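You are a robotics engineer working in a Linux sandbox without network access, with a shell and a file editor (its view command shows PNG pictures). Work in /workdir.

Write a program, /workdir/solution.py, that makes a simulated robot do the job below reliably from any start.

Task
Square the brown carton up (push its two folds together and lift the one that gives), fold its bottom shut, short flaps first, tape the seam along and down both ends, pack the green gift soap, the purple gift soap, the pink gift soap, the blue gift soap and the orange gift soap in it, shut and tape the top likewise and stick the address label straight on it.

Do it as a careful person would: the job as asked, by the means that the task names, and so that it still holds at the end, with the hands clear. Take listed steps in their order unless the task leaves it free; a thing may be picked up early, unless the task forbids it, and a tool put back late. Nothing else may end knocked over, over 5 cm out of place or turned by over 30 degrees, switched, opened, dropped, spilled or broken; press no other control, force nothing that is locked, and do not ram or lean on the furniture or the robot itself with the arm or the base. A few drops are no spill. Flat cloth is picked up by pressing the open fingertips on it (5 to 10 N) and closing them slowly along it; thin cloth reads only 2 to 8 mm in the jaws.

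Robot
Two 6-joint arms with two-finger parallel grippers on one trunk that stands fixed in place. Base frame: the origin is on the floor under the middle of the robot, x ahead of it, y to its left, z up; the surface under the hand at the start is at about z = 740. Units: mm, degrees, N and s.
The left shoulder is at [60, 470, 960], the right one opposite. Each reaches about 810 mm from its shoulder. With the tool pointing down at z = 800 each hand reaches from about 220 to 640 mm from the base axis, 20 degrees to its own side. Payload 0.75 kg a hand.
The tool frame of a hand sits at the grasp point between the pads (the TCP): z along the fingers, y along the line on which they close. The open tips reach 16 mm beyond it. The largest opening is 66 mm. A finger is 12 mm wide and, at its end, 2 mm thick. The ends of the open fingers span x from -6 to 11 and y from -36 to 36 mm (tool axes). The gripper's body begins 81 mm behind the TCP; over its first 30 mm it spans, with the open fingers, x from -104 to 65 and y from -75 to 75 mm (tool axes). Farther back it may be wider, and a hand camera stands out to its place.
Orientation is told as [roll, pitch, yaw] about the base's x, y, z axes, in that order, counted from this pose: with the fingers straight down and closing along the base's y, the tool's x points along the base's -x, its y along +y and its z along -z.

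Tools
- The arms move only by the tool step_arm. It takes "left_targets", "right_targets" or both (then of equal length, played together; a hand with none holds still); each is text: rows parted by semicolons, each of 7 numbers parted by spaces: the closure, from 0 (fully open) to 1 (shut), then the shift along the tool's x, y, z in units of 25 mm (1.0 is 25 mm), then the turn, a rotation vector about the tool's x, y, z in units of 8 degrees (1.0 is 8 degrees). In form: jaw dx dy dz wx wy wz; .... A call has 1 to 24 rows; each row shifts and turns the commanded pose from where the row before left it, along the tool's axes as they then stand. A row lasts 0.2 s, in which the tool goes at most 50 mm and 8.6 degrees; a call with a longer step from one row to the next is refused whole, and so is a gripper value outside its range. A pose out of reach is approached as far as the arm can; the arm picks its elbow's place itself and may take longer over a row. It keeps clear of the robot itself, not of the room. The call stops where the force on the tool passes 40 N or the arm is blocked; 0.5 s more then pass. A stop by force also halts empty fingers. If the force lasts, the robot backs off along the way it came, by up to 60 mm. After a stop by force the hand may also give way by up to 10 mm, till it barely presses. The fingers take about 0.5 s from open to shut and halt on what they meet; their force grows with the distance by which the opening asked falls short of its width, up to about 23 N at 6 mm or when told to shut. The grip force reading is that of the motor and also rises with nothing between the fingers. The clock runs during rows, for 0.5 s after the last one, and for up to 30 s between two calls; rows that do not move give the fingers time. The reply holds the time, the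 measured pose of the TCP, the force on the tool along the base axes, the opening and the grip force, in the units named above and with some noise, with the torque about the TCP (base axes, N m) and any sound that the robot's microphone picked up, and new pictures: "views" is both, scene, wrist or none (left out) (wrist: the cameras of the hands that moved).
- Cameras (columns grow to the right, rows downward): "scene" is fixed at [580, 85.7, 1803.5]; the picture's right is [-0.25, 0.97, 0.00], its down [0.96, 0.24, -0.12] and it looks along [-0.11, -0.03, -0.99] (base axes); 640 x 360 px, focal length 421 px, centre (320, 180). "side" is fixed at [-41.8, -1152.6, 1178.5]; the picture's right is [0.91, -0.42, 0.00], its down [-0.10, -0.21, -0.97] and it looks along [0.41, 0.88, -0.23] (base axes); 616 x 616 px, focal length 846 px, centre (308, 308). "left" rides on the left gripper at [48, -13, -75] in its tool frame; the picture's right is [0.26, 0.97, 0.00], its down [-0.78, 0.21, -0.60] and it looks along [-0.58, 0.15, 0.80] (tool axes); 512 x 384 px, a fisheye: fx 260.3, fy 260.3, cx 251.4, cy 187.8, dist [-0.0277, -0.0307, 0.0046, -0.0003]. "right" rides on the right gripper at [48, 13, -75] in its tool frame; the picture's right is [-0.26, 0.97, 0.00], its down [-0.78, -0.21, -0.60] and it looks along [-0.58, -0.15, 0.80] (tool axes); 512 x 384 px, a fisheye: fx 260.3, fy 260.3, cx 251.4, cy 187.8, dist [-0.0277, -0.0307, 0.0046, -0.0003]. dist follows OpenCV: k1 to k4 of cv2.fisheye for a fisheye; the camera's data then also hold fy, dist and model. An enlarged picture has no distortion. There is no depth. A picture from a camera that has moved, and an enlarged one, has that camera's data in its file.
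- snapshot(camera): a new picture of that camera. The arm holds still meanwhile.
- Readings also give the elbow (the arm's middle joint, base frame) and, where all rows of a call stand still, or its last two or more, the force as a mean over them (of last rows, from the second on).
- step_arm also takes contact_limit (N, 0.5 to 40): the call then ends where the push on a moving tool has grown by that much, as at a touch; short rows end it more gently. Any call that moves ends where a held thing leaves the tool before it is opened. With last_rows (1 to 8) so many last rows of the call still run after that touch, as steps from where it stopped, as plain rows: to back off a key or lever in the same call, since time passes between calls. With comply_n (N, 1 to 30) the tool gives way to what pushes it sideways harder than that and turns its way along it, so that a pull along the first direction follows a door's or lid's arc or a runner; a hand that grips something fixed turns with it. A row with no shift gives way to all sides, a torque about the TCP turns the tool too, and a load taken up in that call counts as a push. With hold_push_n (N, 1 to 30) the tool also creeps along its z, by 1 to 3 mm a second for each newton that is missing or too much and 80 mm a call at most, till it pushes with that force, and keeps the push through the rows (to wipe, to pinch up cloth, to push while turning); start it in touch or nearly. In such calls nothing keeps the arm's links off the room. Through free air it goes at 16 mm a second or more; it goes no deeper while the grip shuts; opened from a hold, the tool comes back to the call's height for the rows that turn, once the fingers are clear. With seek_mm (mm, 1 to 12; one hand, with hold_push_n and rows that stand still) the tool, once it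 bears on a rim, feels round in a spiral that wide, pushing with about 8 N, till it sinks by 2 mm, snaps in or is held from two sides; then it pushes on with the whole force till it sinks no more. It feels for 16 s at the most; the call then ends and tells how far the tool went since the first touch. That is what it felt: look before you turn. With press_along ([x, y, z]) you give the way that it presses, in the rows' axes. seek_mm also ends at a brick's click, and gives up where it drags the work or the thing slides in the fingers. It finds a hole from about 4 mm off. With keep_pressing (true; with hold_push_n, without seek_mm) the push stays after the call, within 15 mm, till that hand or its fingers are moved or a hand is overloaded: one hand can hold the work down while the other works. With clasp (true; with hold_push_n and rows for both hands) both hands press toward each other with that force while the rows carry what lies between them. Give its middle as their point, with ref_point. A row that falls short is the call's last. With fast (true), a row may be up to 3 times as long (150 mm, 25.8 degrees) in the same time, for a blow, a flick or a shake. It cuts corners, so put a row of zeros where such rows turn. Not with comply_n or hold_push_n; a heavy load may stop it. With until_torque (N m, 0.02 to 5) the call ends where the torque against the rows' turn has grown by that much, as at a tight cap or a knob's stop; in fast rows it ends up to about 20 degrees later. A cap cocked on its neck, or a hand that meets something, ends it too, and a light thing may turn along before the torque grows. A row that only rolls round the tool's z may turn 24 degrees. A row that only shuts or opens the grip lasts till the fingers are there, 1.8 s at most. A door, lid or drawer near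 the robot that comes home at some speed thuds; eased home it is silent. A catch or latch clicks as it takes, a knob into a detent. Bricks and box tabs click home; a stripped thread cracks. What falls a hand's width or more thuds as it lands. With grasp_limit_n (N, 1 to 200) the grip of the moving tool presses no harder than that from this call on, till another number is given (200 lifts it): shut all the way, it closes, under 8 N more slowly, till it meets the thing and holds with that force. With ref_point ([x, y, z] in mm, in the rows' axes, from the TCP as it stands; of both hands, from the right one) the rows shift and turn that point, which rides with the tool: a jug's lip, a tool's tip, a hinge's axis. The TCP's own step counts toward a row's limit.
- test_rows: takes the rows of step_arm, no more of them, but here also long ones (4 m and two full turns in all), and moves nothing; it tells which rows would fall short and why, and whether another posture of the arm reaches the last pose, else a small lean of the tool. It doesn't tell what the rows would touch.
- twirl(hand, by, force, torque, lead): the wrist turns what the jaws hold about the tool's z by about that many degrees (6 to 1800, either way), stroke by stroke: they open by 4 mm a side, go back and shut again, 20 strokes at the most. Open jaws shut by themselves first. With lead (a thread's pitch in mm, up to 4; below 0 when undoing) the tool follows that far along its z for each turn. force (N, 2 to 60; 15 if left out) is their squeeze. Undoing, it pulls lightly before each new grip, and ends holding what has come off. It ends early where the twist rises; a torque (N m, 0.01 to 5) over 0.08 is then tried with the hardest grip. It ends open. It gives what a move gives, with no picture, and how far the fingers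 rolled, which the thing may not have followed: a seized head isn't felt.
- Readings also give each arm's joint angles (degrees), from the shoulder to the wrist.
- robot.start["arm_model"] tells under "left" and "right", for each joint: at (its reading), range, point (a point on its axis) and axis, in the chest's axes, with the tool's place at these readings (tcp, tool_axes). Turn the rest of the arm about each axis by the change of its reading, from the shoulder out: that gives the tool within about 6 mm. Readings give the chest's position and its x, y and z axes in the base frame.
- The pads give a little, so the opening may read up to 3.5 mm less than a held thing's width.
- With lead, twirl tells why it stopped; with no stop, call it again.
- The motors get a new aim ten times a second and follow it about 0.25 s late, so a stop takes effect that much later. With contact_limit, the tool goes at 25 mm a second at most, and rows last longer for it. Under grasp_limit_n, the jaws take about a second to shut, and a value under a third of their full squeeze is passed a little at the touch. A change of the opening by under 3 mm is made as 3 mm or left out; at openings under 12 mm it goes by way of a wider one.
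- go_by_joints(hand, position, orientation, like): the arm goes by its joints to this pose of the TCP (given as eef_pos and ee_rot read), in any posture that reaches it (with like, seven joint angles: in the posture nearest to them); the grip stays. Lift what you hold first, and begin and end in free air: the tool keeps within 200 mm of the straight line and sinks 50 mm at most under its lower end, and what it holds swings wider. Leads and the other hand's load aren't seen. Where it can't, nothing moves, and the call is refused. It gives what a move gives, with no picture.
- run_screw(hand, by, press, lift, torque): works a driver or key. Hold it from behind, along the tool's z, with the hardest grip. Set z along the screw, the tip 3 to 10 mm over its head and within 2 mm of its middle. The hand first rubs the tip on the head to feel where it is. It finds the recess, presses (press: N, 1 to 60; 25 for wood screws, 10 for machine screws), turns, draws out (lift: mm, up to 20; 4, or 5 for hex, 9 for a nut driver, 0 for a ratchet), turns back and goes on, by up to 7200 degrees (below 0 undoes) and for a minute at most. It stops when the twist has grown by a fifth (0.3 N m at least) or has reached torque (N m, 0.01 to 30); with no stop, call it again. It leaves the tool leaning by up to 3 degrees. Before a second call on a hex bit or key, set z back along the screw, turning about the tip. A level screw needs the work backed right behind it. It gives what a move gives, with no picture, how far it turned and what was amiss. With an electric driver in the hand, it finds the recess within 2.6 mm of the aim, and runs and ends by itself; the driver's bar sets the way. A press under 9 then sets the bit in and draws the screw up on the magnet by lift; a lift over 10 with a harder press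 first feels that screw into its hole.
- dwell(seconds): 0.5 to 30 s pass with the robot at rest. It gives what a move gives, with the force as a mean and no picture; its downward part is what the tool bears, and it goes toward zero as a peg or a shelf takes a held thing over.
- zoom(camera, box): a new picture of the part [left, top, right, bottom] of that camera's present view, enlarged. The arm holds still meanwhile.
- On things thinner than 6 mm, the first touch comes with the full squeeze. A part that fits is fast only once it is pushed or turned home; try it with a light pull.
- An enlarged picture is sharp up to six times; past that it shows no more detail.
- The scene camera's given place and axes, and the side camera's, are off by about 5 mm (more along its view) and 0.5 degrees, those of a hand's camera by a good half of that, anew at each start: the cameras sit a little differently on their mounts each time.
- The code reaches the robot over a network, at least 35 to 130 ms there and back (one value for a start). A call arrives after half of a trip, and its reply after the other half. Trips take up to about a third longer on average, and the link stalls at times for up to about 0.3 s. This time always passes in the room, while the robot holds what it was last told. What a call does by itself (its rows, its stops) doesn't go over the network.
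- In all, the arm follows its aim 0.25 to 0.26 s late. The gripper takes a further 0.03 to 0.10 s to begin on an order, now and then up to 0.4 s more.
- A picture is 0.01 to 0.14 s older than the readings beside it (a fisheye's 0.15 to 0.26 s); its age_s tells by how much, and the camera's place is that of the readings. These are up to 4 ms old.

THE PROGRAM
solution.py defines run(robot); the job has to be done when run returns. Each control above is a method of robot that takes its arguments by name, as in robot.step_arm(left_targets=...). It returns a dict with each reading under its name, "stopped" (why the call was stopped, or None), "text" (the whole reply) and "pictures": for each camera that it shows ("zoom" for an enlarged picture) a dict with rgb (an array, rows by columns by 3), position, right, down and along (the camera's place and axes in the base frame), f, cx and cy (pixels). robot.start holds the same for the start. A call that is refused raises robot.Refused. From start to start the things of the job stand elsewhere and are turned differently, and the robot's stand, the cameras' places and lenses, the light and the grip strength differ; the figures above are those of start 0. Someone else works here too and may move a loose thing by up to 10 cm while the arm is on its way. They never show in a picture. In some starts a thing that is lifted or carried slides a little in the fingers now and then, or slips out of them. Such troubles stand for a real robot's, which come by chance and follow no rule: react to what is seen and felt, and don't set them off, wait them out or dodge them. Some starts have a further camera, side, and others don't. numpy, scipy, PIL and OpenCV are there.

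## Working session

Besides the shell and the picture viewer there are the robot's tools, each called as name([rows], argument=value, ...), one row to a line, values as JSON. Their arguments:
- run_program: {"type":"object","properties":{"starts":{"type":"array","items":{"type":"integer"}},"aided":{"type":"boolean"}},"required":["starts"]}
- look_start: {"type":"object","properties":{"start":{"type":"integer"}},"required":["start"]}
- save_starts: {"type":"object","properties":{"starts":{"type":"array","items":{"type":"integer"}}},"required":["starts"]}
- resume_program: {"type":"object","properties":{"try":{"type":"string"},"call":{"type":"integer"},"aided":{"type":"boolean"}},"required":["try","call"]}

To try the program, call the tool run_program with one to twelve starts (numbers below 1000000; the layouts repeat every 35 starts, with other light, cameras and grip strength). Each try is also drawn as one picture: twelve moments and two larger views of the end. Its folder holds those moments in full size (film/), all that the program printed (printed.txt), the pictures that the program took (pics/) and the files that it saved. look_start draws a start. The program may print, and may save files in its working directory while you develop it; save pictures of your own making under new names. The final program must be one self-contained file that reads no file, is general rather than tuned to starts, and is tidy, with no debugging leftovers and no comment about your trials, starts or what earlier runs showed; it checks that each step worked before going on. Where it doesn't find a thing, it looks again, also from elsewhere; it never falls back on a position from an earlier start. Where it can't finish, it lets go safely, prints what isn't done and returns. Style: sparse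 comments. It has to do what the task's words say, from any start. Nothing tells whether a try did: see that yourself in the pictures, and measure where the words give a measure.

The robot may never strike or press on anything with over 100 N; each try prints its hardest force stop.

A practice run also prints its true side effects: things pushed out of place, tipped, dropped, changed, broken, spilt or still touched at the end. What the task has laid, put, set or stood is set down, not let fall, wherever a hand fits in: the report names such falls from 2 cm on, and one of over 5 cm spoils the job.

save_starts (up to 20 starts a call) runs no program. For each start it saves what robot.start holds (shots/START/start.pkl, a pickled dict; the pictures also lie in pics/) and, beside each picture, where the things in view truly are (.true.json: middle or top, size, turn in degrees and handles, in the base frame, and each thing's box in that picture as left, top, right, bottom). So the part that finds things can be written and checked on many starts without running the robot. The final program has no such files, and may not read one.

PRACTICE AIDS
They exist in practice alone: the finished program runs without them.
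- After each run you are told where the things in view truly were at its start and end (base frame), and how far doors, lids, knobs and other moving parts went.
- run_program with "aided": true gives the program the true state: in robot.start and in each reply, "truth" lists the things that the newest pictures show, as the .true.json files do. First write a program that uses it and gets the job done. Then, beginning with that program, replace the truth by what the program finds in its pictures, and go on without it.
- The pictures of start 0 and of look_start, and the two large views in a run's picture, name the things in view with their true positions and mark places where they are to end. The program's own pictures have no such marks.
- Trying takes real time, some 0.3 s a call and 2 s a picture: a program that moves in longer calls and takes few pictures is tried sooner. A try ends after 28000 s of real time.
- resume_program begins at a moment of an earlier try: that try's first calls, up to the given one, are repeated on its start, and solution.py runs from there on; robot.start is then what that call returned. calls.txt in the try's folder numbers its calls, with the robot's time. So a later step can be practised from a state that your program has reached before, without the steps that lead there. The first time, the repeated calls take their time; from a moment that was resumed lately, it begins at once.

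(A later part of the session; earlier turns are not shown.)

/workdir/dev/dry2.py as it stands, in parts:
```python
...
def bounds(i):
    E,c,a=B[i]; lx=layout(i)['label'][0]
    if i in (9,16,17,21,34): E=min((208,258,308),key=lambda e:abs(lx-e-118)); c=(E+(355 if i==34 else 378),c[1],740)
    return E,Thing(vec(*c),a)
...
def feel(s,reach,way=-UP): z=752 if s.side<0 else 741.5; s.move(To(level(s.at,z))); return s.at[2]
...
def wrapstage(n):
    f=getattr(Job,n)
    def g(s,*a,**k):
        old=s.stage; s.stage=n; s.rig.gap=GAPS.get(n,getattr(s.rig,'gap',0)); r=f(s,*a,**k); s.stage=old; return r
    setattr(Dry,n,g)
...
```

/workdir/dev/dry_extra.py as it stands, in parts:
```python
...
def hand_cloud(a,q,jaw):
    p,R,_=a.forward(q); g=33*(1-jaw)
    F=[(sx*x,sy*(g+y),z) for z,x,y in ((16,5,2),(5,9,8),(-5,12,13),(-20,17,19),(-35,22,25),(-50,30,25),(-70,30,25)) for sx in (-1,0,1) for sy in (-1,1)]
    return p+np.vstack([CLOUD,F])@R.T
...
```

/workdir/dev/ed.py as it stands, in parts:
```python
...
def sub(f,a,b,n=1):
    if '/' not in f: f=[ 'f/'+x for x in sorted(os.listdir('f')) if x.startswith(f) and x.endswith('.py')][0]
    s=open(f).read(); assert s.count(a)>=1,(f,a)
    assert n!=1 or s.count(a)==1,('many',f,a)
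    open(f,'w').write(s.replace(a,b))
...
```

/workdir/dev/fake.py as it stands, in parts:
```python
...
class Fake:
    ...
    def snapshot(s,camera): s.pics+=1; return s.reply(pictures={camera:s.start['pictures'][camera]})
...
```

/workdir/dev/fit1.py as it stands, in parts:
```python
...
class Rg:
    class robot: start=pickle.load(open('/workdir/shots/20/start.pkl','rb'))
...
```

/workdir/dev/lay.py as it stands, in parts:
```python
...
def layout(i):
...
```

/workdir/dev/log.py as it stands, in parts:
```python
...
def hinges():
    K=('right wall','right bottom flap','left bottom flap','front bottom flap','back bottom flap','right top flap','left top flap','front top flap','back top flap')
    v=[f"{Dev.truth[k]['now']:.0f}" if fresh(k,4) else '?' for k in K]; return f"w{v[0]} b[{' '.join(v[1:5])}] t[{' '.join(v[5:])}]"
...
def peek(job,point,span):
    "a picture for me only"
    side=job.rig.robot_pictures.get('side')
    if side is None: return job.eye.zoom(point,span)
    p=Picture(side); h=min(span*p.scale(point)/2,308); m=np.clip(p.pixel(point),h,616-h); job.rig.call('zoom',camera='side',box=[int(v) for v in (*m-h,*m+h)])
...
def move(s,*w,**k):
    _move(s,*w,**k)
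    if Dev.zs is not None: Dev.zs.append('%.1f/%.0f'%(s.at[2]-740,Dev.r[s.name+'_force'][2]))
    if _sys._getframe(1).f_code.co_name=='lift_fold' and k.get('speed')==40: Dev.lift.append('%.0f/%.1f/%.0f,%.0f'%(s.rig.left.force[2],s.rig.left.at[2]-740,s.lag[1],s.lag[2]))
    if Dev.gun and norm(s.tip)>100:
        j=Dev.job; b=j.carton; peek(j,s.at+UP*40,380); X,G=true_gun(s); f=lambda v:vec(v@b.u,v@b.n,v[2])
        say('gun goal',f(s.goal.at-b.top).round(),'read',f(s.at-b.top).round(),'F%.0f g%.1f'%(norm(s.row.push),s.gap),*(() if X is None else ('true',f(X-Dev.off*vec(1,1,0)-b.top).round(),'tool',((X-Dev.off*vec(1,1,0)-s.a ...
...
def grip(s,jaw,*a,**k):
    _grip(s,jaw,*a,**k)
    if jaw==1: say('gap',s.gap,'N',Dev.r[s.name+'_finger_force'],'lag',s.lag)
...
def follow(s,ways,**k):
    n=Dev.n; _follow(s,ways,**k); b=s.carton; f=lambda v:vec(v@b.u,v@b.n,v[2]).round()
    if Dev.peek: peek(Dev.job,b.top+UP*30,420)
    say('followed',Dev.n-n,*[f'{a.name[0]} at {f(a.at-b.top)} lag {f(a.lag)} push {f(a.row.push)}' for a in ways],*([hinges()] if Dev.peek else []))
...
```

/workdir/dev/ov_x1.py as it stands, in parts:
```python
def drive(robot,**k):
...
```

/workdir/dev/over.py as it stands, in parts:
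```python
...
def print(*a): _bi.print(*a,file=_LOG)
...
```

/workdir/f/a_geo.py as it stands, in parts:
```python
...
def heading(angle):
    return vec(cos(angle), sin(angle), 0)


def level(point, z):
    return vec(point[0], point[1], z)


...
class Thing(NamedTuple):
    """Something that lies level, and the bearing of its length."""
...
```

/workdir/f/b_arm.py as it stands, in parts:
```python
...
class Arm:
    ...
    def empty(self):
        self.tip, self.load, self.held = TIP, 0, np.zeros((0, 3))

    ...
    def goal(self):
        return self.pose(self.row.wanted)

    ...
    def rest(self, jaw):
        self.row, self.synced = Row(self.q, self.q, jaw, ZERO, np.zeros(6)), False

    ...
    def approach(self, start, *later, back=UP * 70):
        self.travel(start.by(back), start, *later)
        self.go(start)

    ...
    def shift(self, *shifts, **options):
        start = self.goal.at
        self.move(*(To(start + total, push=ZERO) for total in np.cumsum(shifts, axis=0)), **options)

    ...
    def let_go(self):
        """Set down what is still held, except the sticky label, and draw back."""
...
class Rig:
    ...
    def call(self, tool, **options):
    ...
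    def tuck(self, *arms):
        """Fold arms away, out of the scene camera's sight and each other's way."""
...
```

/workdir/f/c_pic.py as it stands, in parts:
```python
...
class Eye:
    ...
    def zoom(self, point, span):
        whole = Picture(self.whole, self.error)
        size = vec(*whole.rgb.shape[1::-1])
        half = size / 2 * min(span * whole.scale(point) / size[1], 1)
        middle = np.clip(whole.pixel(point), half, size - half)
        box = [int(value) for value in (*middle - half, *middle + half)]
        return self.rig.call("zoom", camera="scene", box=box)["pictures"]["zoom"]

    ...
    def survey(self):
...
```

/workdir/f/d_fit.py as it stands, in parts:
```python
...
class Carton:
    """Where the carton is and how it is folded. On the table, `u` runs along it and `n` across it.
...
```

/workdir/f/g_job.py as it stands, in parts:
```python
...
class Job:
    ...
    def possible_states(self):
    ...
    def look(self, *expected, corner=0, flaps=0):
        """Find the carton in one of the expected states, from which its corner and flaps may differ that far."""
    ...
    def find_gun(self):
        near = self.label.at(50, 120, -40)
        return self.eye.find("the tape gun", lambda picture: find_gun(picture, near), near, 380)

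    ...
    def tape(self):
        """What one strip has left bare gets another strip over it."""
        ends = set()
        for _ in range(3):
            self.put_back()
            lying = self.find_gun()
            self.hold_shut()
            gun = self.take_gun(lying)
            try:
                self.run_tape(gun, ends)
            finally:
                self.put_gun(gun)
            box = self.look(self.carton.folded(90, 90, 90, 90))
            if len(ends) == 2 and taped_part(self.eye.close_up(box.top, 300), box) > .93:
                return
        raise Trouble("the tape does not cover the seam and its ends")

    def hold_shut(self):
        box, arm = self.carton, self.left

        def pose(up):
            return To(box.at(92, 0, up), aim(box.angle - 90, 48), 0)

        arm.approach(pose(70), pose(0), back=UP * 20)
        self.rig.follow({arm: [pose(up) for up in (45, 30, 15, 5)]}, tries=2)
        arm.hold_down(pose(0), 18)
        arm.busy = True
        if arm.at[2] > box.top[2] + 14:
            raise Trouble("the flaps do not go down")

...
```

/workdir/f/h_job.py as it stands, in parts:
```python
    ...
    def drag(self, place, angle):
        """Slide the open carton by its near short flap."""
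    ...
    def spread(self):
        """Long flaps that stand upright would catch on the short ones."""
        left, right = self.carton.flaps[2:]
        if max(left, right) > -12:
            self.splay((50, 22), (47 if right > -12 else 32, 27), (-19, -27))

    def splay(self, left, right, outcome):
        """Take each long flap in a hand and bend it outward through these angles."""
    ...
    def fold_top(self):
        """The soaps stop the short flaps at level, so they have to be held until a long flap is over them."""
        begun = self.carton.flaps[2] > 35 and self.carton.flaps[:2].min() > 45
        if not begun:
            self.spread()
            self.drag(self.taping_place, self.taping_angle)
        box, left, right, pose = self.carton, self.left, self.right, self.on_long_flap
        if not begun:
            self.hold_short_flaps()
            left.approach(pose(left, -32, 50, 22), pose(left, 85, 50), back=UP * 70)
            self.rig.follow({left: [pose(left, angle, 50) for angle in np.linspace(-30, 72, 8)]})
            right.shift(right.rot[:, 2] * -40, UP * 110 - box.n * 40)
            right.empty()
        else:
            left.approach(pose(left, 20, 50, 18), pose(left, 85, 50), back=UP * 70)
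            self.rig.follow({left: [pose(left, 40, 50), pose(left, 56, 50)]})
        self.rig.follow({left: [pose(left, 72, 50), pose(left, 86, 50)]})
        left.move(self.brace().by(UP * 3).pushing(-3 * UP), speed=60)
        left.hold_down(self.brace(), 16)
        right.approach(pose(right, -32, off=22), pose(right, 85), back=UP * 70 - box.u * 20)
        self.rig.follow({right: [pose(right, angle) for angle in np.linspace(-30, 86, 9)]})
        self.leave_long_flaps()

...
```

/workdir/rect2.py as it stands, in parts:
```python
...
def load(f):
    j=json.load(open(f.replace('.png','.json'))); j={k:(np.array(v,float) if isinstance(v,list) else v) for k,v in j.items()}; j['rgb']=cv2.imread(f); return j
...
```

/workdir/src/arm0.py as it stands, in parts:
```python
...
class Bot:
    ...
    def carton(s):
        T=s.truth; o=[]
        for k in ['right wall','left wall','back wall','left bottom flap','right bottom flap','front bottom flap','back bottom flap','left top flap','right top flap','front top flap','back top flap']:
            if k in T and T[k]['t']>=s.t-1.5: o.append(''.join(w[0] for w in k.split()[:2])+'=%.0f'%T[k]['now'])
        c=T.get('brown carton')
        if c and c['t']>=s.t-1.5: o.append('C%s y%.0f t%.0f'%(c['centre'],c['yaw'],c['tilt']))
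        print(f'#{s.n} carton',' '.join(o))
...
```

View /workdir/v/a.png

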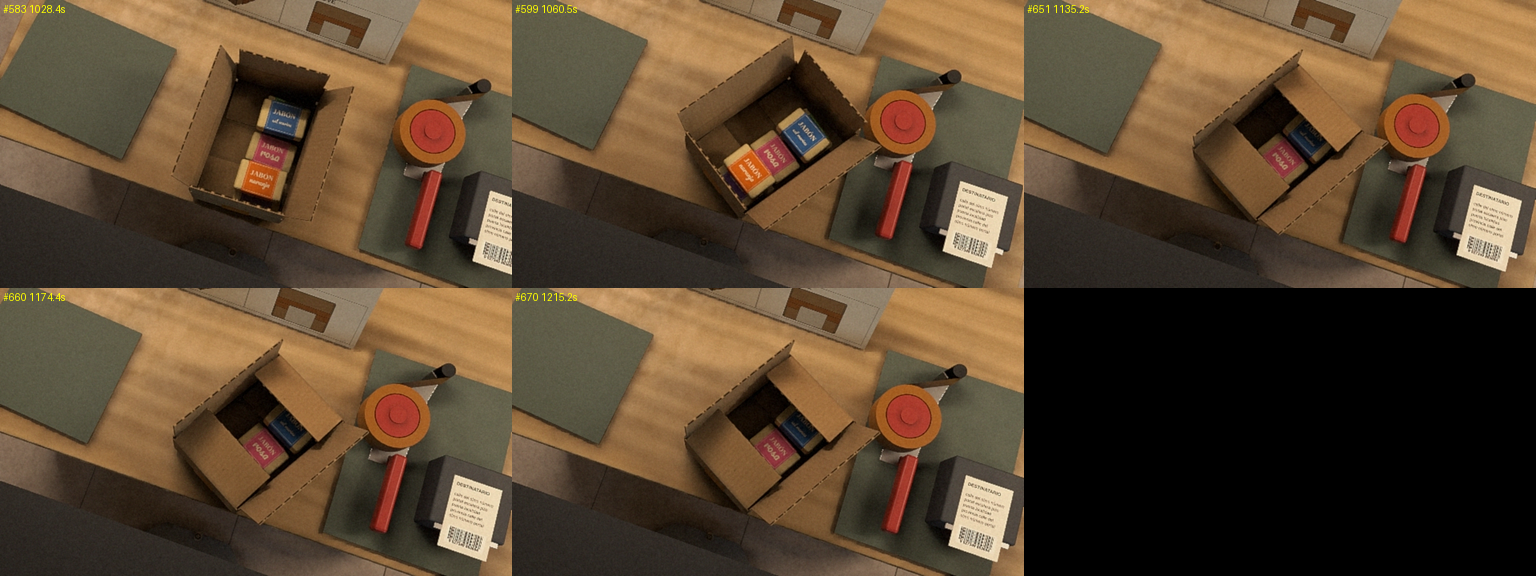

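```bash
cd /workdir && sed -n 55,153p f/c_pic.py; cat f/e_see.py; cat dev/all.sh; sed -n 1,60p dev/dry3.py 2>/dev/null | head -80; ls dev
```

```text
        whole = Picture(self.whole, self.error)
        size = vec(*whole.rgb.shape[1::-1])
        half = size / 2 * min(span * whole.scale(point) / size[1], 1)
        middle = np.clip(whole.pixel(point), half, size - half)
        box = [int(value) for value in (*middle - half, *middle + half)]
        return self.rig.call("zoom", camera="scene", box=box)["pictures"]["zoom"]

    def close_up(self, point, span):
        return Picture(self.zoom(point, span), self.error)

    def glance(self, arm):
        """A picture of what lies before a hand's fingers."""
        data = self.rig.call("zoom", camera=arm.name, box=[56, 0, 456, 300])["pictures"]["zoom"]
        (tcp, rot, _), (read_tcp, read_rot, _) = arm.forward(arm.q), arm.forward(arm.q - arm.zero)
        place, twist = vec(*data["position"]), rot @ read_rot.T
        return Picture(data, np.r_[tcp + twist @ (place - read_tcp) - place, turn_between(np.eye(3), twist)])

    def from_hand(self, point):
        arm = min(self.rig.arms, key=lambda arm: norm(point - arm.shoulder) + 1000 * arm.busy)
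        rot = aim(bearing(point - arm.shoulder), 86)
        arm.empty()
        arm.travel(To(point + rot @ vec(130, 0, -160), rot, 0))
        arm.grip(0, rows=1)
        picture = self.glance(arm)
        self.rig.tuck(arm)
        return picture

    def find(self, name, finder, point, span):
        """What `finder` makes of a picture of a place; failing that, of a wider one, then of one from a hand."""
        for view in (lambda: self.close_up(point, span), lambda: self.close_up(point, 1.5 * span),
                     lambda: self.from_hand(point)):
            found = finder(view())
            if found:
                return found
        raise Trouble(f"{name} was not found")

    def survey(self):
        def tied(arm):
            return sum(sight[0] is arm for sight in self.sights) >= 3

        for arm in self.rig.arms:
            for q in () if tied(arm) else self.SHOWN:
                self.show(arm, q)
            self.rig.tuck(arm)
            if not tied(arm):
                raise Trouble(f"the scene camera did not see the {arm.name} fingers")

    def show(self, arm, q):
        arm.row = arm.row._replace(jaw=0)
        arm.glide(arm.route(vec(*q)))
        arm.grip(0, rows=1)
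        data = self.zoom(arm.at, 190)
        pixels = find_fingertips(Picture(data, self.error), *arm.forward(arm.q)[:2])
        if pixels is not None:
            self.sights.append((arm, arm.q, data, pixels))
            self.refit()

    def refit(self):
        def misfit(errors):
            self.error, self.rig.left.zero, self.rig.right.zero = np.split(errors * self.SPREAD, 3)
            misses = []
            for arm, q, data, pixels in self.sights:
                tcp, rot, _ = arm.forward(q)
                picture = Picture(data, self.error)
                first, second = (picture.pixel(tcp + OPEN_TIPS @ rot.T) - pixels) / picture.scale(tcp)
                misses += [*(first + second) / 2, *(first - second)]
            return np.r_[errors, 2.5 * np.arcsinh(np.array(misses) / 2.5)]

        misfit(least_squares(misfit, np.zeros(18)).x)


OPEN_TIPS = np.array([(2.7, -34, 13.3), (2.7, 34, 13.3)])


def find_fingertips(picture, tcp, rot):
    """The pixels of the open fingers' two tips, dark against wood or card."""
    scale = picture.scale(tcp)
    half, span, play = (int(mm * scale) for mm in (30, 45, 4))
    warmth = picture.rgb @ np.float32([1, 0, -.8])
    places, matches = picture.pixel(tcp + OPEN_TIPS @ rot.T), []
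    for side, tip, place in zip((-1, 1), OPEN_TIPS, places):
        def finger(length, grow):
            sections = ((grow, 5, -1, 1), (-length, 5 + .35 * length, .07 * length - 1, .48 * length + 1))
            corners = [(a * (x + grow), side * y, z) for z, x, inside, outside in sections
                       for a in (-1, 1) for y in (inside - grow, outside + grow)]
            return polygon(picture.pixel(tcp + (tip + corners) @ rot.T) - place + half, (2 * half + 1,) * 2)

        inner, outer = finger(16, 0), finger(16, 3) * (1 - finger(40, 0))
        patch = cv2.getRectSubPix(warmth, (2 * (half + span) + 1,) * 2, tuple(place))
        low, high = np.percentile(patch, [3, 80])
        behind = np.clip((patch - low) / (high - low) * 4 - 1.5, 0, 1).astype(np.float32)
        matches.append(cv2.matchTemplate(behind, outer / outer.sum() - inner / inner.sum(), cv2.TM_CCORR))
    both = sum(cv2.dilate(match, np.ones((2 * play + 1,) * 2)) for match in matches)
    near = polygon(cv2.minMaxLoc(both)[3] + (play + 1) * vec((-1, -1), (-1, 1), (1, -1), (1, 1)), both.shape)
    peaks = [cv2.minMaxLoc(match * near) for match in matches]
    if min(peak[1] for peak in peaks) > .55:
        return places + np.array([peak[3] for peak in peaks]) - span


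# ------------------------------------------------------------------------------ things on the table

LABEL_TOP, HANDLE_HEIGHT, HUB_TOP, SOAP_TOP = 824, 778, 807, 779
HUB = (122, 29)                                             # from the middle of the gun's handle
WRAPPERS = {"green": 85, "purple": 295, "pink": 345, "blue": 220, "orange": 22}


def mean_over(image, step, angle, along, across):
    """At each cell of a grid, the image's mean over a turned rectangle that is given from that cell."""
    half = int(norm([np.abs(along).max(), np.abs(across).max()]) / step) + 1
    corners = np.array([rot_z(angle) @ vec(a, b, 0) for a in along for b in across])[:, 1::-1]
    kernel = polygon(corners / step + half, (2 * half + 1,) * 2)
    return cv2.filter2D(image, -1, kernel / kernel.sum())


def lighter_than_around(image, step, angle, parts, length, width):
    around = [mean_over(image, step, angle, along, across) for s in (-1, 1) for along, across in (
        (s * vec(length / 2 + 3, length / 2 + 10), vec(-.4, .4) * width),
        (vec(-.45, .45) * length, s * vec(width / 2 + 3, width / 2 + 10)))]
    inside = [mean_over(image, step, angle, vec(*part), vec(-.4, .4) * width) for part in parts]
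    return np.min(inside, axis=0) - np.mean(around, axis=0) - np.std(around, axis=0)


SOAP = block(77, 49, SOAP_TOP - 28, SOAP_TOP - 1)
HANDLE = block(129, 21, HANDLE_HEIGHT - 15, HANDLE_HEIGHT + 15)


def refined(picture, thing, shape, shift=8, swing=10, least=.25):
    guess = vec(*thing.middle[:2], thing.angle)
    state, score = Edges(picture, thing.middle).fit(shape, guess, vec(shift, shift, swing), vec(1, 1, .7))
    return Thing(level(state, thing.middle[2]), state[2]) if score > least else None


def find_label(picture, near, span, angle=0):
    """The white label, within `span` of a place and with its length within 20 degrees of `angle`."""
    points, angles = grid(near, 0, span + 80, span + 80, 3), angle + np.arange(-20, 21, 5)
    white = np.log(picture.colours(points)[..., 2] + 30)
    contrast = np.array([lighter_than_around(white, 3, a, ((-50, 0), (0, 50)), 114, 76) for a in angles])
    contrast[:, norm(points - near, axis=2) > span] = 0
    which, *cell = np.unravel_index(contrast.argmax(), contrast.shape)
    if contrast.max() > .15:
        return refined(picture, Thing(points[tuple(cell)], angles[which]), block(114, 76, near[2], near[2]))


def find_gun(picture, near):
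    """The lying tape gun: the middle of its red handle, and the way from there along it to the roller."""
    points = grid(level(near, HANDLE_HEIGHT), 0, 280, 200, 2)
    red, green, blue = picture.colours(points).transpose(2, 0, 1)
    mask = ((green < .6 * red) & (green - blue < .22 * (red - blue)) & (red > 35)).astype(np.uint8)
    mask = cv2.morphologyEx(cv2.morphologyEx(mask, cv2.MORPH_CLOSE, np.ones((2, 2))), cv2.MORPH_OPEN, np.ones((3, 3)))
    handles, hubs = [], []
    for contour in cv2.findContours(mask, cv2.RETR_EXTERNAL, cv2.CHAIN_APPROX_SIMPLE)[0]:
        (column, row), sides, _ = cv2.minAreaRect(contour)
        middle, (width, length) = points[0, 0] + 2 * vec(row, column, 0), 2 * np.sort(sides)
        if 105 < length < 165 and 14 < width < 52:
            handles.append(middle)
        elif 58 < width and length < 88:
            hubs.append(picture.point(picture.pixel(middle), HUB_TOP))
    for handle, hub in product(handles, hubs):
        if 108 < norm((hub - handle)[:2]) < 145:
            gun = Thing(handle, bearing(hub - handle) - bearing(HUB))
            return refined(picture, gun, HANDLE, 6, 2)


def find_soaps(picture, near, span):
    """Soaps, by their two bare ends, which are lighter than what lies round them."""
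    points, angles = grid(level(near, SOAP_TOP), 0, span, span, 3), np.arange(0, 180, 7.5)
    light = np.log(picture.colours(points)[..., 1] + 20)
    contrast = np.array([lighter_than_around(light, 3, a, ((-36, -26), (26, 36)), 78, 50) for a in angles])
    soaps = []
    while contrast.max() > .15:
        which, *cell = np.unravel_index(contrast.argmax(), contrast.shape)
        soap = Thing(points[tuple(cell)], angles[which])
        contrast[:, norm(points - soap.middle, axis=2) < 50] = 0
        soaps.append(refined(picture, soap, SOAP, least=.42))
    return [soap for soap in soaps if soap]


def likeness(picture, soap):
    """How much of each wrapper's hue the soap's band shows; glare makes all of them small."""
    rgb = picture.colours(grid(soap.middle, soap.angle, 19, 20, 2))
    hue, saturation, _ = cv2.cvtColor(rgb, cv2.COLOR_RGB2HSV).reshape(-1, 3).T
    return np.array([np.mean(saturation * np.exp(-(wrap(hue - other) / 30) ** 2)) for other in WRAPPERS.values()])


def taped_part(picture, carton):
    """How much of the seam is covered by the tape, which is more orange or shinier than the card beside it."""
    tones = np.log(picture.colours(grid(carton.top, carton.angle + 90, 100, 60, 2)) + 10)
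    contrasts = [np.median(half[:, 21:30], axis=1) - np.median(half[:, :13], axis=1) for half in (tones, tones[:, ::-1])]
    return np.mean(norm(contrasts, axis=2).max(axis=0) > .11)


def find_bounds(picture, carton):
    """How far ahead the table begins, and the foot of the card that stands behind the carton."""
    middle = level(vec(470, carton.at(-75, 0, 0)[1]), TABLE)
    points = grid(middle, 0, 300, 420, 2)
    red, _, blue = cv2.blur(picture.colours(points), (7, 3)).transpose(2, 0, 1)
    x, on_carton = points[:, 0, 0], norm(points - carton.top, axis=2) < 80
    warm = red - blue > .72 * np.median((red - blue)[on_carton])
    grey = 1 - blue / (red + 1) < .72 * np.median((1 - blue / (red + 1))[on_carton])
    grey &= (x > carton.top[0] + 60)[:, None]
    grey[-1] = True
    foot, beside = x[grey.argmax(axis=0)][130:-130], points[0, 130:-130, 1] - middle[1]
    lines = np.array(list(product(x, np.arange(-15, 16))))
    near = np.maximum(4 - np.abs(lines[:, :1] - tan(lines[:, 1:]) * beside - foot), 0)
    ahead, angle = lines[(near * (foot < x[-1])).sum(axis=1).argmax()]
    return np.median(x[warm.argmax(axis=0)]), Thing(vec(ahead, middle[1], TABLE), angle)


#!/bin/bash
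cd /workdir/dev; export OMP_NUM_THREADS=1
python3 dry2.py $(seq 0 17) > /tmp/d1.txt 2>&1 & python3 dry2.py $(seq 18 34) > /tmp/d2.txt 2>&1; wait; cat /tmp/d1.txt /tmp/d2.txt | cut -c1-260
all.sh
bounds.pkl
ck.py
cl
cp.py
design.py
dry1.py
dry2.py
dry_extra.py
ed.py
fake.py
film.py
fit1.py
lay.py
ld.py
log.py
mv.py
one.py
ov_pb.py
ov_ret.py
ov_x1.py
over.py
probe.py
rectm.py
show.py
t_59.py
t_59b.py
t_D.py
t_box.py
t_cg.py
t_clear.py
t_deck.py
t_dip.py
t_dist.py
t_dz.py
t_far.py
t_first.py
t_flap.py
t_fric.py
t_gl.py
t_gl2.py
t_gp2.py
t_gun.py
t_gun2.py
t_gun3.py
t_gunpark.py
t_hub.py
t_lab.py
t_lab10.py
t_lab2.py
t_lab3.py
t_lab4.py
t_lab9.py
t_land.py
t_last.py
t_last2.py
t_look.py
t_mv.py
t_pin.py
t_pry.py
t_q.py
t_q5.py
t_sc.py
t_sc2.py
t_seam.py
t_seat.py
t_sg.py
t_snd.py
t_so.py
t_sq.py
t_tail.py
t_tail2.py
t_tp.py
t_tp9.py
t_wall.py
tips.py
tips2.py
tips3.py
tl.py
tl.sh
tr.sh
v1.py
v2.py
v3.py
v4.py
v5.py
v6.py
v7.py
x1.py
x2.py
x3.py
x4.py
x5.py
x6.py
x7.py
```

```bash
cd /workdir/dev && cat dry2.py | head -70; cat fake.py | head -80; cat ed.py; cat ov_ret.py
```

```text
"kinematic dry run of the job over layouts: python3 dry2.py [-v] layouts..."
from ld import *
from lay import layout
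from fake import Fake
import traceback,os
G=code(*sorted(f for f in os.listdir('/workdir/f') if f.endswith('.py'))); globals().update(G)
B=pickle.load(open('/workdir/dev/bounds.pkl','rb'))
def bounds(i):
    E,c,a=B[i]; lx=layout(i)['label'][0]
    if i in (9,16,17,21,34): E=min((208,258,308),key=lambda e:abs(lx-e-118)); c=(E+(355 if i==34 else 378),c[1],740)
    return E,Thing(vec(*c),a)
G['SAG'][:]=0; G['STICTION'][:]=0; G['STICTION_LOADED'][:]=0; G['STIFFNESS'][:]*=1e3
class Dry(Job):
    stage=''
    def look(s,expected=None,*_,**k):
        if expected is not None and not hasattr(s,'edge'): expected=Carton(LYING,s.L['c'],s.L['yaw']+90,2)
        s.carton=s.rig.carton=expected or s.carton; s.rig.tuck(); return s.carton
    def find_label(s,*a): return Thing(vec(*s.L['label'],824),s.L.get('lyaw',-90)+90)
    def find_gun(s): return Thing(s.label.at(*eval(os.environ.get("PARK","0,109")),-46),s.label.angle)
    def find_soaps(s): return {k:Thing(vec(*c,779),y) for k,(c,y) in s.L['soaps'].items()}
Eye.survey=lambda s:None
G['refined']=lambda p,t,*a,**k:t; G['taped_part']=lambda *a:1; G['find_label']=lambda p,near,span,angle:Thing(near,angle)
def feel(s,reach,way=-UP): z=752 if s.side<0 else 741.5; s.move(To(level(s.at,z))); return s.at[2]
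Arm.feel=feel
_read=Arm.read
def read(s,r):
    _read(s,r); s.gap=getattr(s.rig,'gap',s.gap)
Arm.read=read
GAPS=dict(take_soap=49,stand_up=3,take_gun=21,splay=3,drag=3,pack=49,take_label=.5)
def wrapstage(n):
    f=getattr(Job,n)
    def g(s,*a,**k):
        old=s.stage; s.stage=n; s.rig.gap=GAPS.get(n,getattr(s.rig,'gap',0)); r=f(s,*a,**k); s.stage=old; return r
    setattr(Dry,n,g)
ST='slide pin unpin lift_fold stand_up fold_short_flaps fold_long_flaps hold_shut take_gun run_tape put_gun clasp splay pack drag hold_short_flaps fold_top take_label lay_label press_label'.split()
for n in ST:
    if hasattr(Job,n): wrapstage(n)
if os.path.exists('/workdir/dev/dry_extra.py'): exec(open('/workdir/dev/dry_extra.py').read())
GUNPTS=(GUN_FACES.reshape(-1,3)-GUN_GRIP)@GUN_IN_HAND.T
V='-v' in sys.argv; ids=[int(a) for a in sys.argv[1:] if a[0]!='-'] or range(35)
for i in ids:
    r=Fake(i,G); j=Dry(r); j.L=layout(i); G['find_bounds']=lambda *a:bounds(i); W={}
    def watch(h,q):
        a=r.A[h]; p,R,(P,_)=a.forward(q); o=p+(np.vstack([HAND_OUTLINE,GUNPTS]) if j.stage in('run_tape','put_gun') and h=='right' and a.load>.3 else HAND_OUTLINE)@R.T; w=W.setdefault((j.stage,h[0]),[0,999,999,999,999])
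        if j.stage==os.environ.get('DRAW'): TRACE.append(o)
        if os.environ.get('DECK')==j.stage and ((o[:,2]<839)&(o[:,0]<185)).any():
            k=np.argmin(np.where(o[:,2]<839,o[:,0],999)); print(h,o[k].round(),'tool',((o[k]-p)@R).round(),'tcp',p.round(),[f'{f.name}:{f.lineno}' for f in traceback.extract_stack()[-12:-4] if f.name not in ('g','move','play','call')])
        low=o[o[:,2]<839]; w[0]=max(w[0],norm(P[3]-P[0])); w[1]=min(w[1],margin(q)); w[2]=min(w[2],abs(q[4]))
        w[3]=min(w[3],low[:,0].min()-185 if len(low) else 999); w[4]=min(w[4],((o[:,2]-740)*.72-j.rig.card.ahead(o)+999*((o[:,1]<getattr(j,'right_bound',0)+5)|(o[:,1]>getattr(j,'right_bound',0)+490))).min())
    r.watch=watch; r.both=lambda:hands_apart(r,j.stage); msg=''
    try:
        for step in STEPS: step(j) if callable(step) else getattr(j,step)()
    except Trouble as t: msg=f'FAIL {j.stage}: {t}'+(traceback.format_exc() if V else '')
    bad=[f"{k[0][:12]}.{k[1]}:"+','.join(n+f'{v:.0f}' for n,v,b in zip(('w','m','s','deck','card'),w,(w[0]>564,w[1]<3,w[2]<6,w[3]<0,w[4]<5)) if b or V) for k,w in W.items() if V or w[0]>564 or w[1]<3 or w[2]<6 or w[3]<0 or w[4]<5]
    print(i,f't{r.t:.0f}',('\n  ' if V else ' ').join(bad),'|',*[f'{k[0][:9]}.{k[1]}{v:.0f}' for k,v in LEAN.items() if v>4],'| near',*[f'{k[:11]}{v:.0f}' for k,v in NEAR.items() if v<30],msg); '-w' in sys.argv and print(*[(k,v) for k,v in WHERE.items() if NEAR[k]<30],sep='\n'); os.environ.get("K") and print({k:round(v) for k,v in NEAR.items() if k[:1]=="L" and v<110}); LEAN.clear(); NEAR.clear(); WHERE.clear()
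    if TRACE:
        pic=Picture(r.start['pictures']['scene']); im=cv2.resize(pic.rgb,None,fx=2,fy=2); P=np.vstack(TRACE); TRACE.clear(); c=j.rig.card
        gap=(P[:,2]-740)*.72-c.ahead(P)
        for p in pic.pixel(P[gap<3]): cv2.circle(im,tuple((2*p).astype(int).tolist()),2,(255,0,0),-1)
        for p in pic.pixel(np.array([c.at(0,y) for y in range(-300,300,10)])): cv2.circle(im,tuple((2*p).astype(int).tolist()),1,(0,255,255),-1)
        m=(2*pic.pixel(c.at(-60,-100))).astype(int); im=im[max(m[1]-200,0):m[1]+200,max(m[0]-280,0):m[0]+280].copy(); cv2.putText(im,str(i),(4,16),0,.55,(255,255,0),2)
        globals().setdefault('IMS',[]).append(im); sheet(IMS,3)
"kinematic stand-in for the robot"
import pickle,numpy as np,json
from scipy.spatial.transform import Rotation as Rot
R0=np.diag([-1.,1,-1])
class Fake:
    class Refused(Exception): pass
    def __init__(s,i,G):
        s.start=pickle.load(open(f'/workdir/shots/{i}/start.pkl','rb')); s.G=G; s.t=0; s.n=0; s.pics=0; s.i=i
        class Rg: robot=s
        s.A={h:G['Arm'](Rg,h) for h in ('left','right')}; s.q={h:a.q for h,a in s.A.items()}; s.jaw={h:0 for h in s.A}; s.watch=None
        for a in s.A.values(): a.tip=np.zeros(3)
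    def reply(s,**k):
        s.n+=1; r=dict(stopped=None,text='',time_s=s.t,**k)
        for h,a in s.A.items():
            q=s.q[h]; q=q+s.G['SAG']*a.gravity(q); p,R,_=a.forward(q)
            r.update({h+'_force':[0,0,0],h+'_eef_pos':p,h+'_ee_rot':Rot.from_matrix(R@R0).as_euler('xyz',True),h+'_finger_gap':66*(1-s.jaw[h]),h+'_joint angles':np.insert(q,2,0)})
        return r
    def step_arm(s,**k):
        T={h:np.array([[float(v) for v in r.split()] for r in k[h+'_targets'].split(';')]) for h in s.A if h+'_targets' in k}; P={h:s.A[h].forward(s.q[h])[:2] for h in T}
        n=len(list(T.values())[0]); assert n<=24
        for i in range(n):
            for h in T:
                a=s.A[h]; r=T[h][i]; p,R=P[h]
                assert np.linalg.norm(r[1:4])*25<=50 and np.linalg.norm(r[4:])*8<=8.6,r
                p=p+R@r[1:4]*25; R=R@Rot.from_rotvec(np.radians(r[4:]*8)).as_matrix(); s.q[h]=a.track([s.G['To'](p,R)],s.q[h])[0]; s.jaw[h]=r[0]; P[h]=p,R
                if s.watch: s.watch(h,s.q[h])
            s.both()
        s.t+=.2*n+.7; return s.reply()
    def go_by_joints(s,hand,position,orientation,like):
        s.q[hand]=np.delete(like,2); s.t+=1.5; return s.reply()
    def dwell(s,seconds): s.t+=seconds; return s.reply()
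    def zoom(s,camera,box): s.pics+=1; return s.reply(pictures={'zoom':s.start['pictures'][camera]},truth=json.load(open(f'/workdir/shots/{s.i}/pics/000_scene.true.json'))['things']+json.load(open(f'/workdir/shots/{s.i}/pics/000_side.true.json'))['things'])
    def snapshot(s,camera): s.pics+=1; return s.reply(pictures={camera:s.start['pictures'][camera]})
    def test_rows(s,**k): return s.reply()
import os; os.chdir('/workdir')
def sub(f,a,b,n=1):
    if '/' not in f: f=[ 'f/'+x for x in sorted(os.listdir('f')) if x.startswith(f) and x.endswith('.py')][0]
    s=open(f).read(); assert s.count(a)>=1,(f,a)
    assert n!=1 or s.count(a)==1,('many',f,a)
    open(f,'w').write(s.replace(a,b))
def cut(f,a,b,new):
    "replace from a up to (not including) b"
    f=[ 'f/'+x for x in sorted(os.listdir('f')) if x.startswith(f) and x.endswith('.py')][0]
    s=open(f).read(); i=s.index(a); j=s.index(b,i+1) if b else len(s); open(f,'w').write(s[:i]+new+s[j:])
def drive(robot,**k):
    import glob
    Dev.robot=robot; Dev.troubles=0
    Dev.n,Dev.off,job=_U(open(glob.glob("/workdir/runs/128_start63/ck1.pkl")[0],'rb')).load(); Dev.job=job
    for a in job.rig.arms: a.read(robot.start)
    job.left.rest(1); job.right.rest(0); arm=job.left
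    flat=job.carton=job.rig.carton=Carton(LYING,(469,-31),0,90)
    def pk(): peek(job,flat.at(0,-90,90),420); say(arm.at.round(),{k:t['centre'] for k,t in Dev.truth.items() if fresh(k,2) and ('wall' in k or 'carton' in k)})
    pk(); arm.shift(UP*25-flat.n*4); pk()
    for i in range(4): arm.shift(UP*20-flat.n*7.5); pk()
```

```bash
cd /workdir/dev && python3 - <<'E'
from ed import *
sub('g','''            lying = self.find_gun()
            self.hold_shut()''','''            lying = self.free_gun()
            self.hold_shut()''')
sub('g','''    def hold_shut(self):''','''    def free_gun(self):
        """A gun that has fallen too near the feeder or the carton to be taken is slid back by its hub."""
        gun, arm = self.find_gun(), self.right
        astray = gun.at(42, 0) - self.gun_home.at(42, 0)
        if abs(astray[0]) < 35 and -22 < astray[1] < 16:
            return gun
        arm.empty()
        hub = To(level(gun.at(*HUB), HUB_TOP + 5), aim(75, 72), .25)
        arm.approach(hub, hub.by(-astray), back=UP * 120)
        arm.go(To(level(hub.at, arm.feel(20) + 1.5)), speed=15)
        arm.grip(1, rows=4)
        self.rig.follow({arm: [To(arm.goal.at - astray * part) for part in (.5, 1)]}, most=6)
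        arm.move(To(jaw=.25, push=ZERO), To(), To())
        arm.shift(UP * 120)
        self.rig.tuck()
        return self.find_gun()

    def hold_shut(self):''')
sub('h','''        if max(left, right) > -12:
            self.splay(''','''        if max(left, right) > -12:
            self.drag(self.packing_place, 90)
            self.splay(''')
sub('h','''        if not begun:
            self.spread()
''','''        if self.carton.flaps[0] < 25:
            self.spread()
''')
E
cat > /workdir/dev/adopt.py <<'E'

def adopt(robot,stance,place,angle,flaps,first,last,before=None):
    _sys.path.insert(0,'/workdir/dev'); from lay import layout
    Dev.robot=robot; Dev.troubles=0; Dev.tb=Dev.t=robot.start['time_s']; i=Dev.start%35; L=layout(i)
    print(robot.start['text'][:1400])
    r=robot.snapshot(camera='scene'); robot.start['pictures']=dict(r['pictures'])
    try: robot.start['pictures'].update(robot.snapshot(camera='side')['pictures'])
    except Exception: pass
    job=Dev.job=Job(robot); job.rig.robot_pictures=robot.start['pictures']
    box=job.carton=job.rig.carton=Carton(stance,place,angle,90,flaps)
    peek(job,box.top,420); job.eye.zoom(box.top,420); job.rig.call('snapshot',camera='left'); job.rig.call('snapshot',camera='right'); say(hinges())
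    for a in job.rig.arms: a.rest(float(np.clip(1-a.gap/66,0,1)))
    for a in job.rig.arms: a.let_go()
    E,c,an=_pk.load(open('/workdir/dev/bounds.pkl','rb'))[i]; job.rig.card=Thing(vec(*c),an)
    globals()['find_bounds']=lambda *a:(E,Thing(vec(*c),an))
    job.find_soaps=lambda:{k:Thing(vec(*c,779),y) for k,(c,y) in L['soaps'].items()}
    job.look=lambda *a,**k:None
    job.find_gun=lambda:Thing(job.label.at(-3,109,-46),job.label.angle)
    job.survey(); del job.look,job.find_gun,job.find_soaps
    say('home',job.gun_home,job.taping_place,job.taping_angle)
    job.look(*job.possible_states(),corner=12,flaps=28)
    _P(open(f'ck{first}.pkl','wb')).dump((Dev.n,Dev.off,job))
    robot.start.update({k:v for k,v in Dev.r.items() if k!='pictures'})
    drive(robot,(_os.getcwd().split('/')[-1].split('_')[0],first),last,True)
E
cd /workdir; python3 - <<'E'
import json,numpy as np
for i in (0,3,4,8):
    T={t['name']:t for t in json.load(open(f'shots/{i}/pics/000_scene.true.json'))['things']}
    if 'red tape gun' in T: print(i,np.array(T['red tape gun']['handles'][0])-T['address label']['centre'],T['red tape gun']['yaw'],T['address label']['yaw'])
E
grep -h "end put_gun" -A3 runs/143_start1{27,44,62,74}/log.txt | grep -i glance | head; sed -n 40,54p f/c_pic.py; grep -n "STEPS" dev/dry_extra.py
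```

```text
    """The scene camera. It is tied to the arms by the fingertips that it has seen."""

    SPREAD = np.r_[[6] * 3, [.5] * 3, [1.3, .4, .4, 3, 1.7, 3] * 2]
    SHOWN = ((67, 51, 69, -72, 81, 73), (76, 47, 87, -99, 52, 85), (61, 42, 98, 26, -32, 27),
             (41, 58, 64, -102, -71, 18), (29, 35, 101, -81, -53, 47))

    def __init__(self, rig):
        self.rig, self.error = rig, np.zeros(6)
        self.whole = rig.robot.start["pictures"]["scene"]
        self.sights = []

    def overview(self):
        return Picture(self.rig.call("snapshot", camera="scene")["pictures"]["scene"], self.error)

    def zoom(self, point, span):
1:STEPS=[lambda j:[s() for n,s in j.steps()]]
```

```bash
cd /workdir; python3 - <<'E'
import pickle,glob,numpy as np
for d in sorted(glob.glob('runs/14[23]_start*')):
    out=[];home=None
    for f in sorted(glob.glob(d+'/shot/*.pkl')):
        s=pickle.load(open(f,'rb'))
        g=[t for t in s['truth'] or [] if t['name']=='red tape gun']
        if g and g[0]['tilt']<4 and g[0]['centre'][2]<785:
            h=np.array(g[0]['handles'][0][:2]); y=g[0]['yaw']; p=h+42*np.array([np.cos(np.radians(y)),np.sin(np.radians(y))])
            if home is None: home=p
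            v=(*(p-home).round().astype(int).tolist(),int(y))
            if not out or out[-1]!=v: out.append(v)
    print(d[5:],out)
E
```

```text
142_start127 [(0, 0, 0)]
142_start131 [(0, 0, 1), (1, 11, 2), (2, 13, -3)]
142_start141 [(0, 0, -1), (9, 12, -3), (-3, 9, -5)]
142_start142 [(0, 0, -2), (0, 12, -4)]
142_start147 [(0, 0, 0), (4, 6, -4), (9, 6, -3)]
142_start152 [(0, 0, 2), (10, 12, 1)]
142_start159 [(0, 0, -1), (-3, 8, -5), (-1, 9, -7), (-2, 9, -6), (-8, 7, -3)]
142_start168 [(0, 0, 3), (1, 10, 2)]
142_start170 [(0, 0, 2), (-2, 8, 0)]
142_start172 [(0, 0, -1), (2, 11, -1)]
142_start173 [(0, 0, 0), (-1, 9, -3)]
142_start204 [(0, 0, -1), (-2, 11, -4), (0, 11, -5)]
143_start127 [(0, 0, 0), (-5, 9, -2), (-18, -13, -8), (-8, 7, -1)]
143_start140 [(0, 0, 0), (-6, 10, 0)]
143_start143 [(0, 0, 0), (3, 9, -4)]
143_start144 [(0, 0, -1), (20, 6, -4), (6, 10, -3), (8, 9, -2)]
143_start146 [(0, 0, -1), (-3, 8, -3)]
143_start149 [(0, 0, 0), (6, 15, -2)]
143_start150 [(0, 0, 0), (-2, 12, -3)]
143_start151 [(0, 0, -2), (-1, 9, -4)]
143_start157 [(0, 0, 2), (-4, 1, -1), (2, 9, 0)]
143_start158 [(0, 0, -3), (-9, 12, -3)]
143_start162 [(0, 0, 0), (0, 10, -1), (1, 10, -3)]
143_start174 [(0, 0, -1), (-1, 12, -7), (-3, 11, -6)]
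```

```bash
cd /workdir/dev && python3 - <<'E'
from ed import *
sub('g','''self.gun_home.at(42, 0)
        if abs(astray[0]) < 35 and -22 < astray[1] < 16:''','''self.gun_home.at(42, 8)
        if abs(astray[0]) < 35 and abs(astray[1]) < 16:''')
E
cd /workdir/dev; cat dry_extra.py; cp dry_extra.py /tmp/dry_extra.py
```

```text
STEPS=[lambda j:[s() for n,s in j.steps()]]
Dry.find_soap=lambda s,c:s.soaps[c]
Dry.find_label=lambda s,near,span,angle=0:Thing(vec(*s.L['label'],824),s.L.get('lyaw',-90)+90) if angle==0 else Thing(near,angle)
Eye.glance=lambda *a:None
class _S(list):
    def __contains__(s,x): return x!='snap'
    def count(s,x): return 9
    def __getitem__(s,k): return ['rip']*9
_ri=Rig.__init__
def _i(s,r): _ri(s,r); s.sounds=_S()
Rig.__init__=_i
_eased=Arm.eased
def eased(s,p):
    q=_eased(s,p)
    if q is not p and sys._getframe(2).f_code.co_name=='track' and sys._getframe(3).f_code.co_name!='track' and 'postures' not in [sys._getframe(k).f_code.co_name for k in (3,4)]:
        k=(j.stage,s.name[0]); LEAN[k]=max(LEAN.get(k,0),norm(turn_between(p.rot,q.rot)))
    return q
Arm.eased=eased; LEAN={}
if '-q' in sys.argv:
    _play=Rig.play
    def play(s,paths,**k):
        if j.stage in os.environ.get('S','').split(): print(j.stage,*[f'{a.name[0]} {p[-1][0].round()}' for a,p in paths.items()],sys._getframe(2).f_lineno)
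        _play(s,paths,**k)
    Rig.play=play
def _cloud():
    P=[]
    def box(x,y,z):
        g=np.array(np.meshgrid(*[np.linspace(a,b,max(2,int((b-a)/14)+1)) for a,b in (x,y,z)])).reshape(3,-1).T
        P.append(g[((g==[x[0],y[0],z[0]])|(g==[x[1],y[1],z[1]])).any(axis=1)])
    box((-28,28),(-75,75),(-98,-73)); box((45,65),(-25,25),(-90,-70)); box((-110,-60),(-25,25),(-138,-96)); box((-32,32),(-32,32),(-200,-98))
    return np.vstack(P)
CLOUD=_cloud()
def hand_cloud(a,q,jaw):
    p,R,_=a.forward(q); g=33*(1-jaw)
    F=[(sx*x,sy*(g+y),z) for z,x,y in ((16,5,2),(5,9,8),(-5,12,13),(-20,17,19),(-35,22,25),(-50,30,25),(-70,30,25)) for sx in (-1,0,1) for sy in (-1,1)]
    return p+np.vstack([CLOUD,F])@R.T
NEAR={}
def hands_apart(r,stage):
    c=[hand_cloud(r.A[h],r.q[h],r.jaw[h]) for h in ('left','right')]
    from scipy.spatial.distance import cdist
    for k,(h,o) in enumerate((('left','right'),('right','left'))):
        P=r.A[o].forward(r.q[o])[2][0]; L=np.vstack([np.linspace(P[1],P[2],12),np.linspace(P[2],P[3],12)]); C=c[k]
        if stage=='run_tape' and h=='right': p,R,_=r.A[h].forward(r.q[h]); C=np.vstack([C,p+GUNPTS@R.T])
        key='L'+h[0]+stage; d=cdist(C,L).min()-45
        if d<NEAR.get(key,999): NEAR[key]=d; WHERE[key]=[f'{f.name}:{f.lineno}' for f in traceback.extract_stack()[-12:-4] if f.name not in ('g','move','play','call')]
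    if norm(c[0].mean(0)-c[1].mean(0))<400:
        from scipy.spatial.distance import cdist
        D=cdist(*c)
        if D.min()<NEAR.get(stage,999):
            NEAR[stage]=D.min(); ix=np.unravel_index(D.argmin(),D.shape); WHERE[stage]=[((c[k][ix[k]]-r.A[h].forward(r.q[h])[0])@r.A[h].forward(r.q[h])[1]).round() for k,h in enumerate(('left','right'))]+[sys._getframe(7).f_lineno]
WHERE={}
TRACE=[]

_PRY,_NOD=map(float,os.environ.get('GUN','0 0').split())
def _see(s,face):
    s.believe(vec(_NOD,s.state[1] if face else 0,0,0,0)); return True
Gun.see=_see; Gun.pried=lambda s:_PRY
if os.environ.get('OLD'):
    _cut=Gun.cut
    def cut_(s): _cut(s); s.arm.shift(UP*80); s.arm.shift(-UP*80)
    Gun.cut=cut_
if os.environ.get('STRAY'):
    _pb=Job.put_back; _rng=np.random.default_rng(int(os.environ['STRAY']))
    def pb(s):
        if sys._getframe(1).f_code.co_name=='tape':
            a=_rng.uniform(0,360); d=heading(a)*40; e=_rng.uniform(-14,14); s.carton=s.rig.carton=s.carton.moved(s.carton.top+d,s.carton.angle+e); print(end=f'({d[0]:.0f},{d[1]:.0f},{e:.0f})')
        _pb(s)
    Dry.put_back=pb
```

```bash
cd /workdir/dev; cat >> dry_extra.py <<'E'
if os.environ.get('FALL'):
    _rng=np.random.default_rng(int(os.environ['FALL']))
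    def _feel(s,reach): s.move(To(level(s.at,803))); return 803
    Arm.feel=_feel; wrapstage('free_gun')
    def fall(j):
        j.carton=j.rig.carton=b=Carton(ON_FLAPS,j.taping_place,j.taping_angle,90,(90,90,52,52)); d=_rng.uniform((-80,-35),(40,40)); a=_rng.uniform(-12,12); h=j.gun_home
        j.find_gun=lambda:Thing(h.at(42+d[0],d[1])-42*heading(a),a); w=r.watch; least=[999]
        def watch(hn,q):
            w(hn,q); c=hand_cloud(r.A[hn],q,r.jaw[hn])-b.top; least.append(np.max([abs(c@b.u)-LONG,abs(c@b.n)-SHORT,c[:,2]-45],axis=0).min())
        r.watch=watch; j.free_gun(); print(end=f'{d.round()} clear {min(least):.0f} | ')
    STEPS=['survey',fall]
if os.environ.get('TOP'):
    _rng=np.random.default_rng(int(os.environ['TOP']))
    def top(j):
        for fl in ((0,0,-5,-27),(59,59,0,-27),(59,59,50,-27)):
            j.carton=j.rig.carton=Carton(STANDING,j.taping_place+heading(_rng.uniform(0,360))*20,j.taping_angle+_rng.uniform(-12,12),90,fl); j.fold_top()
    STEPS=['survey',top]
E
FALL=1 ./all.sh; TOP=1 ./all.sh | cut -c1-200
```

```text
[-19.  36.] clear 43 | 0 t30  | | near 
[ 34. -12.] clear 69 | 1 t29  | | near 
[19. -4.] clear 999 | 2 t8  | | near 
[-77.  22.] clear -10 | 3 t31  | | near 
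[-40.  24.] clear 12 | 4 t32  | | near 
[-26. -25.] clear 57 | 5 t30  | | near 
[-56. -15.] clear 51 | 6 t30  | | near 
[-46.   1.] clear -8 | 7 t31  | | near 
[35. 19.] clear 35 | 8 t30  | | near 
[-47. -23.] clear 38 | 9 t32  | | near 
[-18. -26.] clear 92 | 10 t28  | | near 
[13. 11.] clear 999 | 11 t8  | | near 
[-75.   5.] clear 38 | 12 t30  | | near 
[-73.  13.] clear 23 | 13 t29  | | near 
[ -9. -15.] clear 30 | 14 t32  | | near 
[-19.   3.] clear 999 | 15 t8  | | near 
[-62.  26.] clear -10 | 16 t32  | | near 
[ 14. -21.] clear 23 | 17 t30  | | near 
[-19.  36.] clear 2 | 18 t29  | | near 
[ 34. -12.] clear 49 | 19 t26  | | near 
[19. -4.] clear 999 | 20 t8  | | near 
[-77.  22.] clear -9 | 21 t31  | | near 
[-40.  24.] clear 24 | 22 t31  | | near 
[-26. -25.] clear 37 | 23 t30  | | near 
[-56. -15.] clear -5 | 24 t32  | | near 
[-46.   1.] clear -10 | 25 t30  | | near 
[35. 19.] clear 25 | 26 t32  | | near 
[-47. -23.] clear 54 | 27 t29  | | near 
[-18. -26.] clear 118 | 28 t28  | | near 
[13. 11.] clear 999 | 29 t8  | | near 
[-75.   5.] clear 5 | 30 t30  | | near 
[-73.  13.] clear -10 | 31 t32  | | near 
[ -9. -15.] clear 7 | 32 t31  | | near 
[-19.   3.] clear 999 | 33 t10  | | near 
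[-62.  26.] clear -10 | 34 t30  | | near 
0 t297  | | near hold_short_23 fold_top25 
1 t307  | | near hold_short_23 fold_top25 
2 t296  | | near hold_short_23 fold_top25 
3 t298  | | near hold_short_23 fold_top25 
4 t296  | | near hold_short_23 fold_top25 
5 t301  | | near hold_short_23 fold_top25 
6 t306  | | near hold_short_23 fold_top25 
7 t294  | | near hold_short_23 fold_top25 
8 t295  | | near hold_short_23 fold_top25 
9 t302  | | near hold_short_23 fold_top25 
10 t303  | | near hold_short_23 fold_top25 
11 t297  | | near hold_short_23 fold_top25 
12 t307  | | near hold_short_23 fold_top25 
13 t301  | | near hold_short_23 fold_top25 
14 t297  | | near hold_short_23 fold_top25 
15 t304  | | near hold_short_23 fold_top25 
16 t295  | | near hold_short_23 fold_top25 
17 t294  | | near hold_short_23 fold_top25 
18 t297  | | near hold_short_23 fold_top25 
19 t293  | | near hold_short_23 fold_top25 
20 t296  | | near hold_short_23 fold_top25 
21 t298  | | near hold_short_23 fold_top25 
22 t296  | | near hold_short_23 fold_top25 
23 t297  | | near hold_short_23 fold_top25 
24 t303  | | near hold_short_23 fold_top25 
25 t295  | | near hold_short_23 fold_top25 
26 t295  | | near hold_short_23 fold_top25 
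27 t303  | | near hold_short_23 fold_top25 
28 t303  | | near hold_short_23 fold_top25 
29 t302  | | near hold_short_23 fold_top25 
30 t302  | | near hold_short_23 fold_top25 
31 t296  | | near hold_short_23 fold_top25 
32 t298  | | near hold_short_23 fold_top25 
33 t296  | | near hold_short_23 fold_top25 
34 t300  | | near hold_short_23 fold_top25 
```

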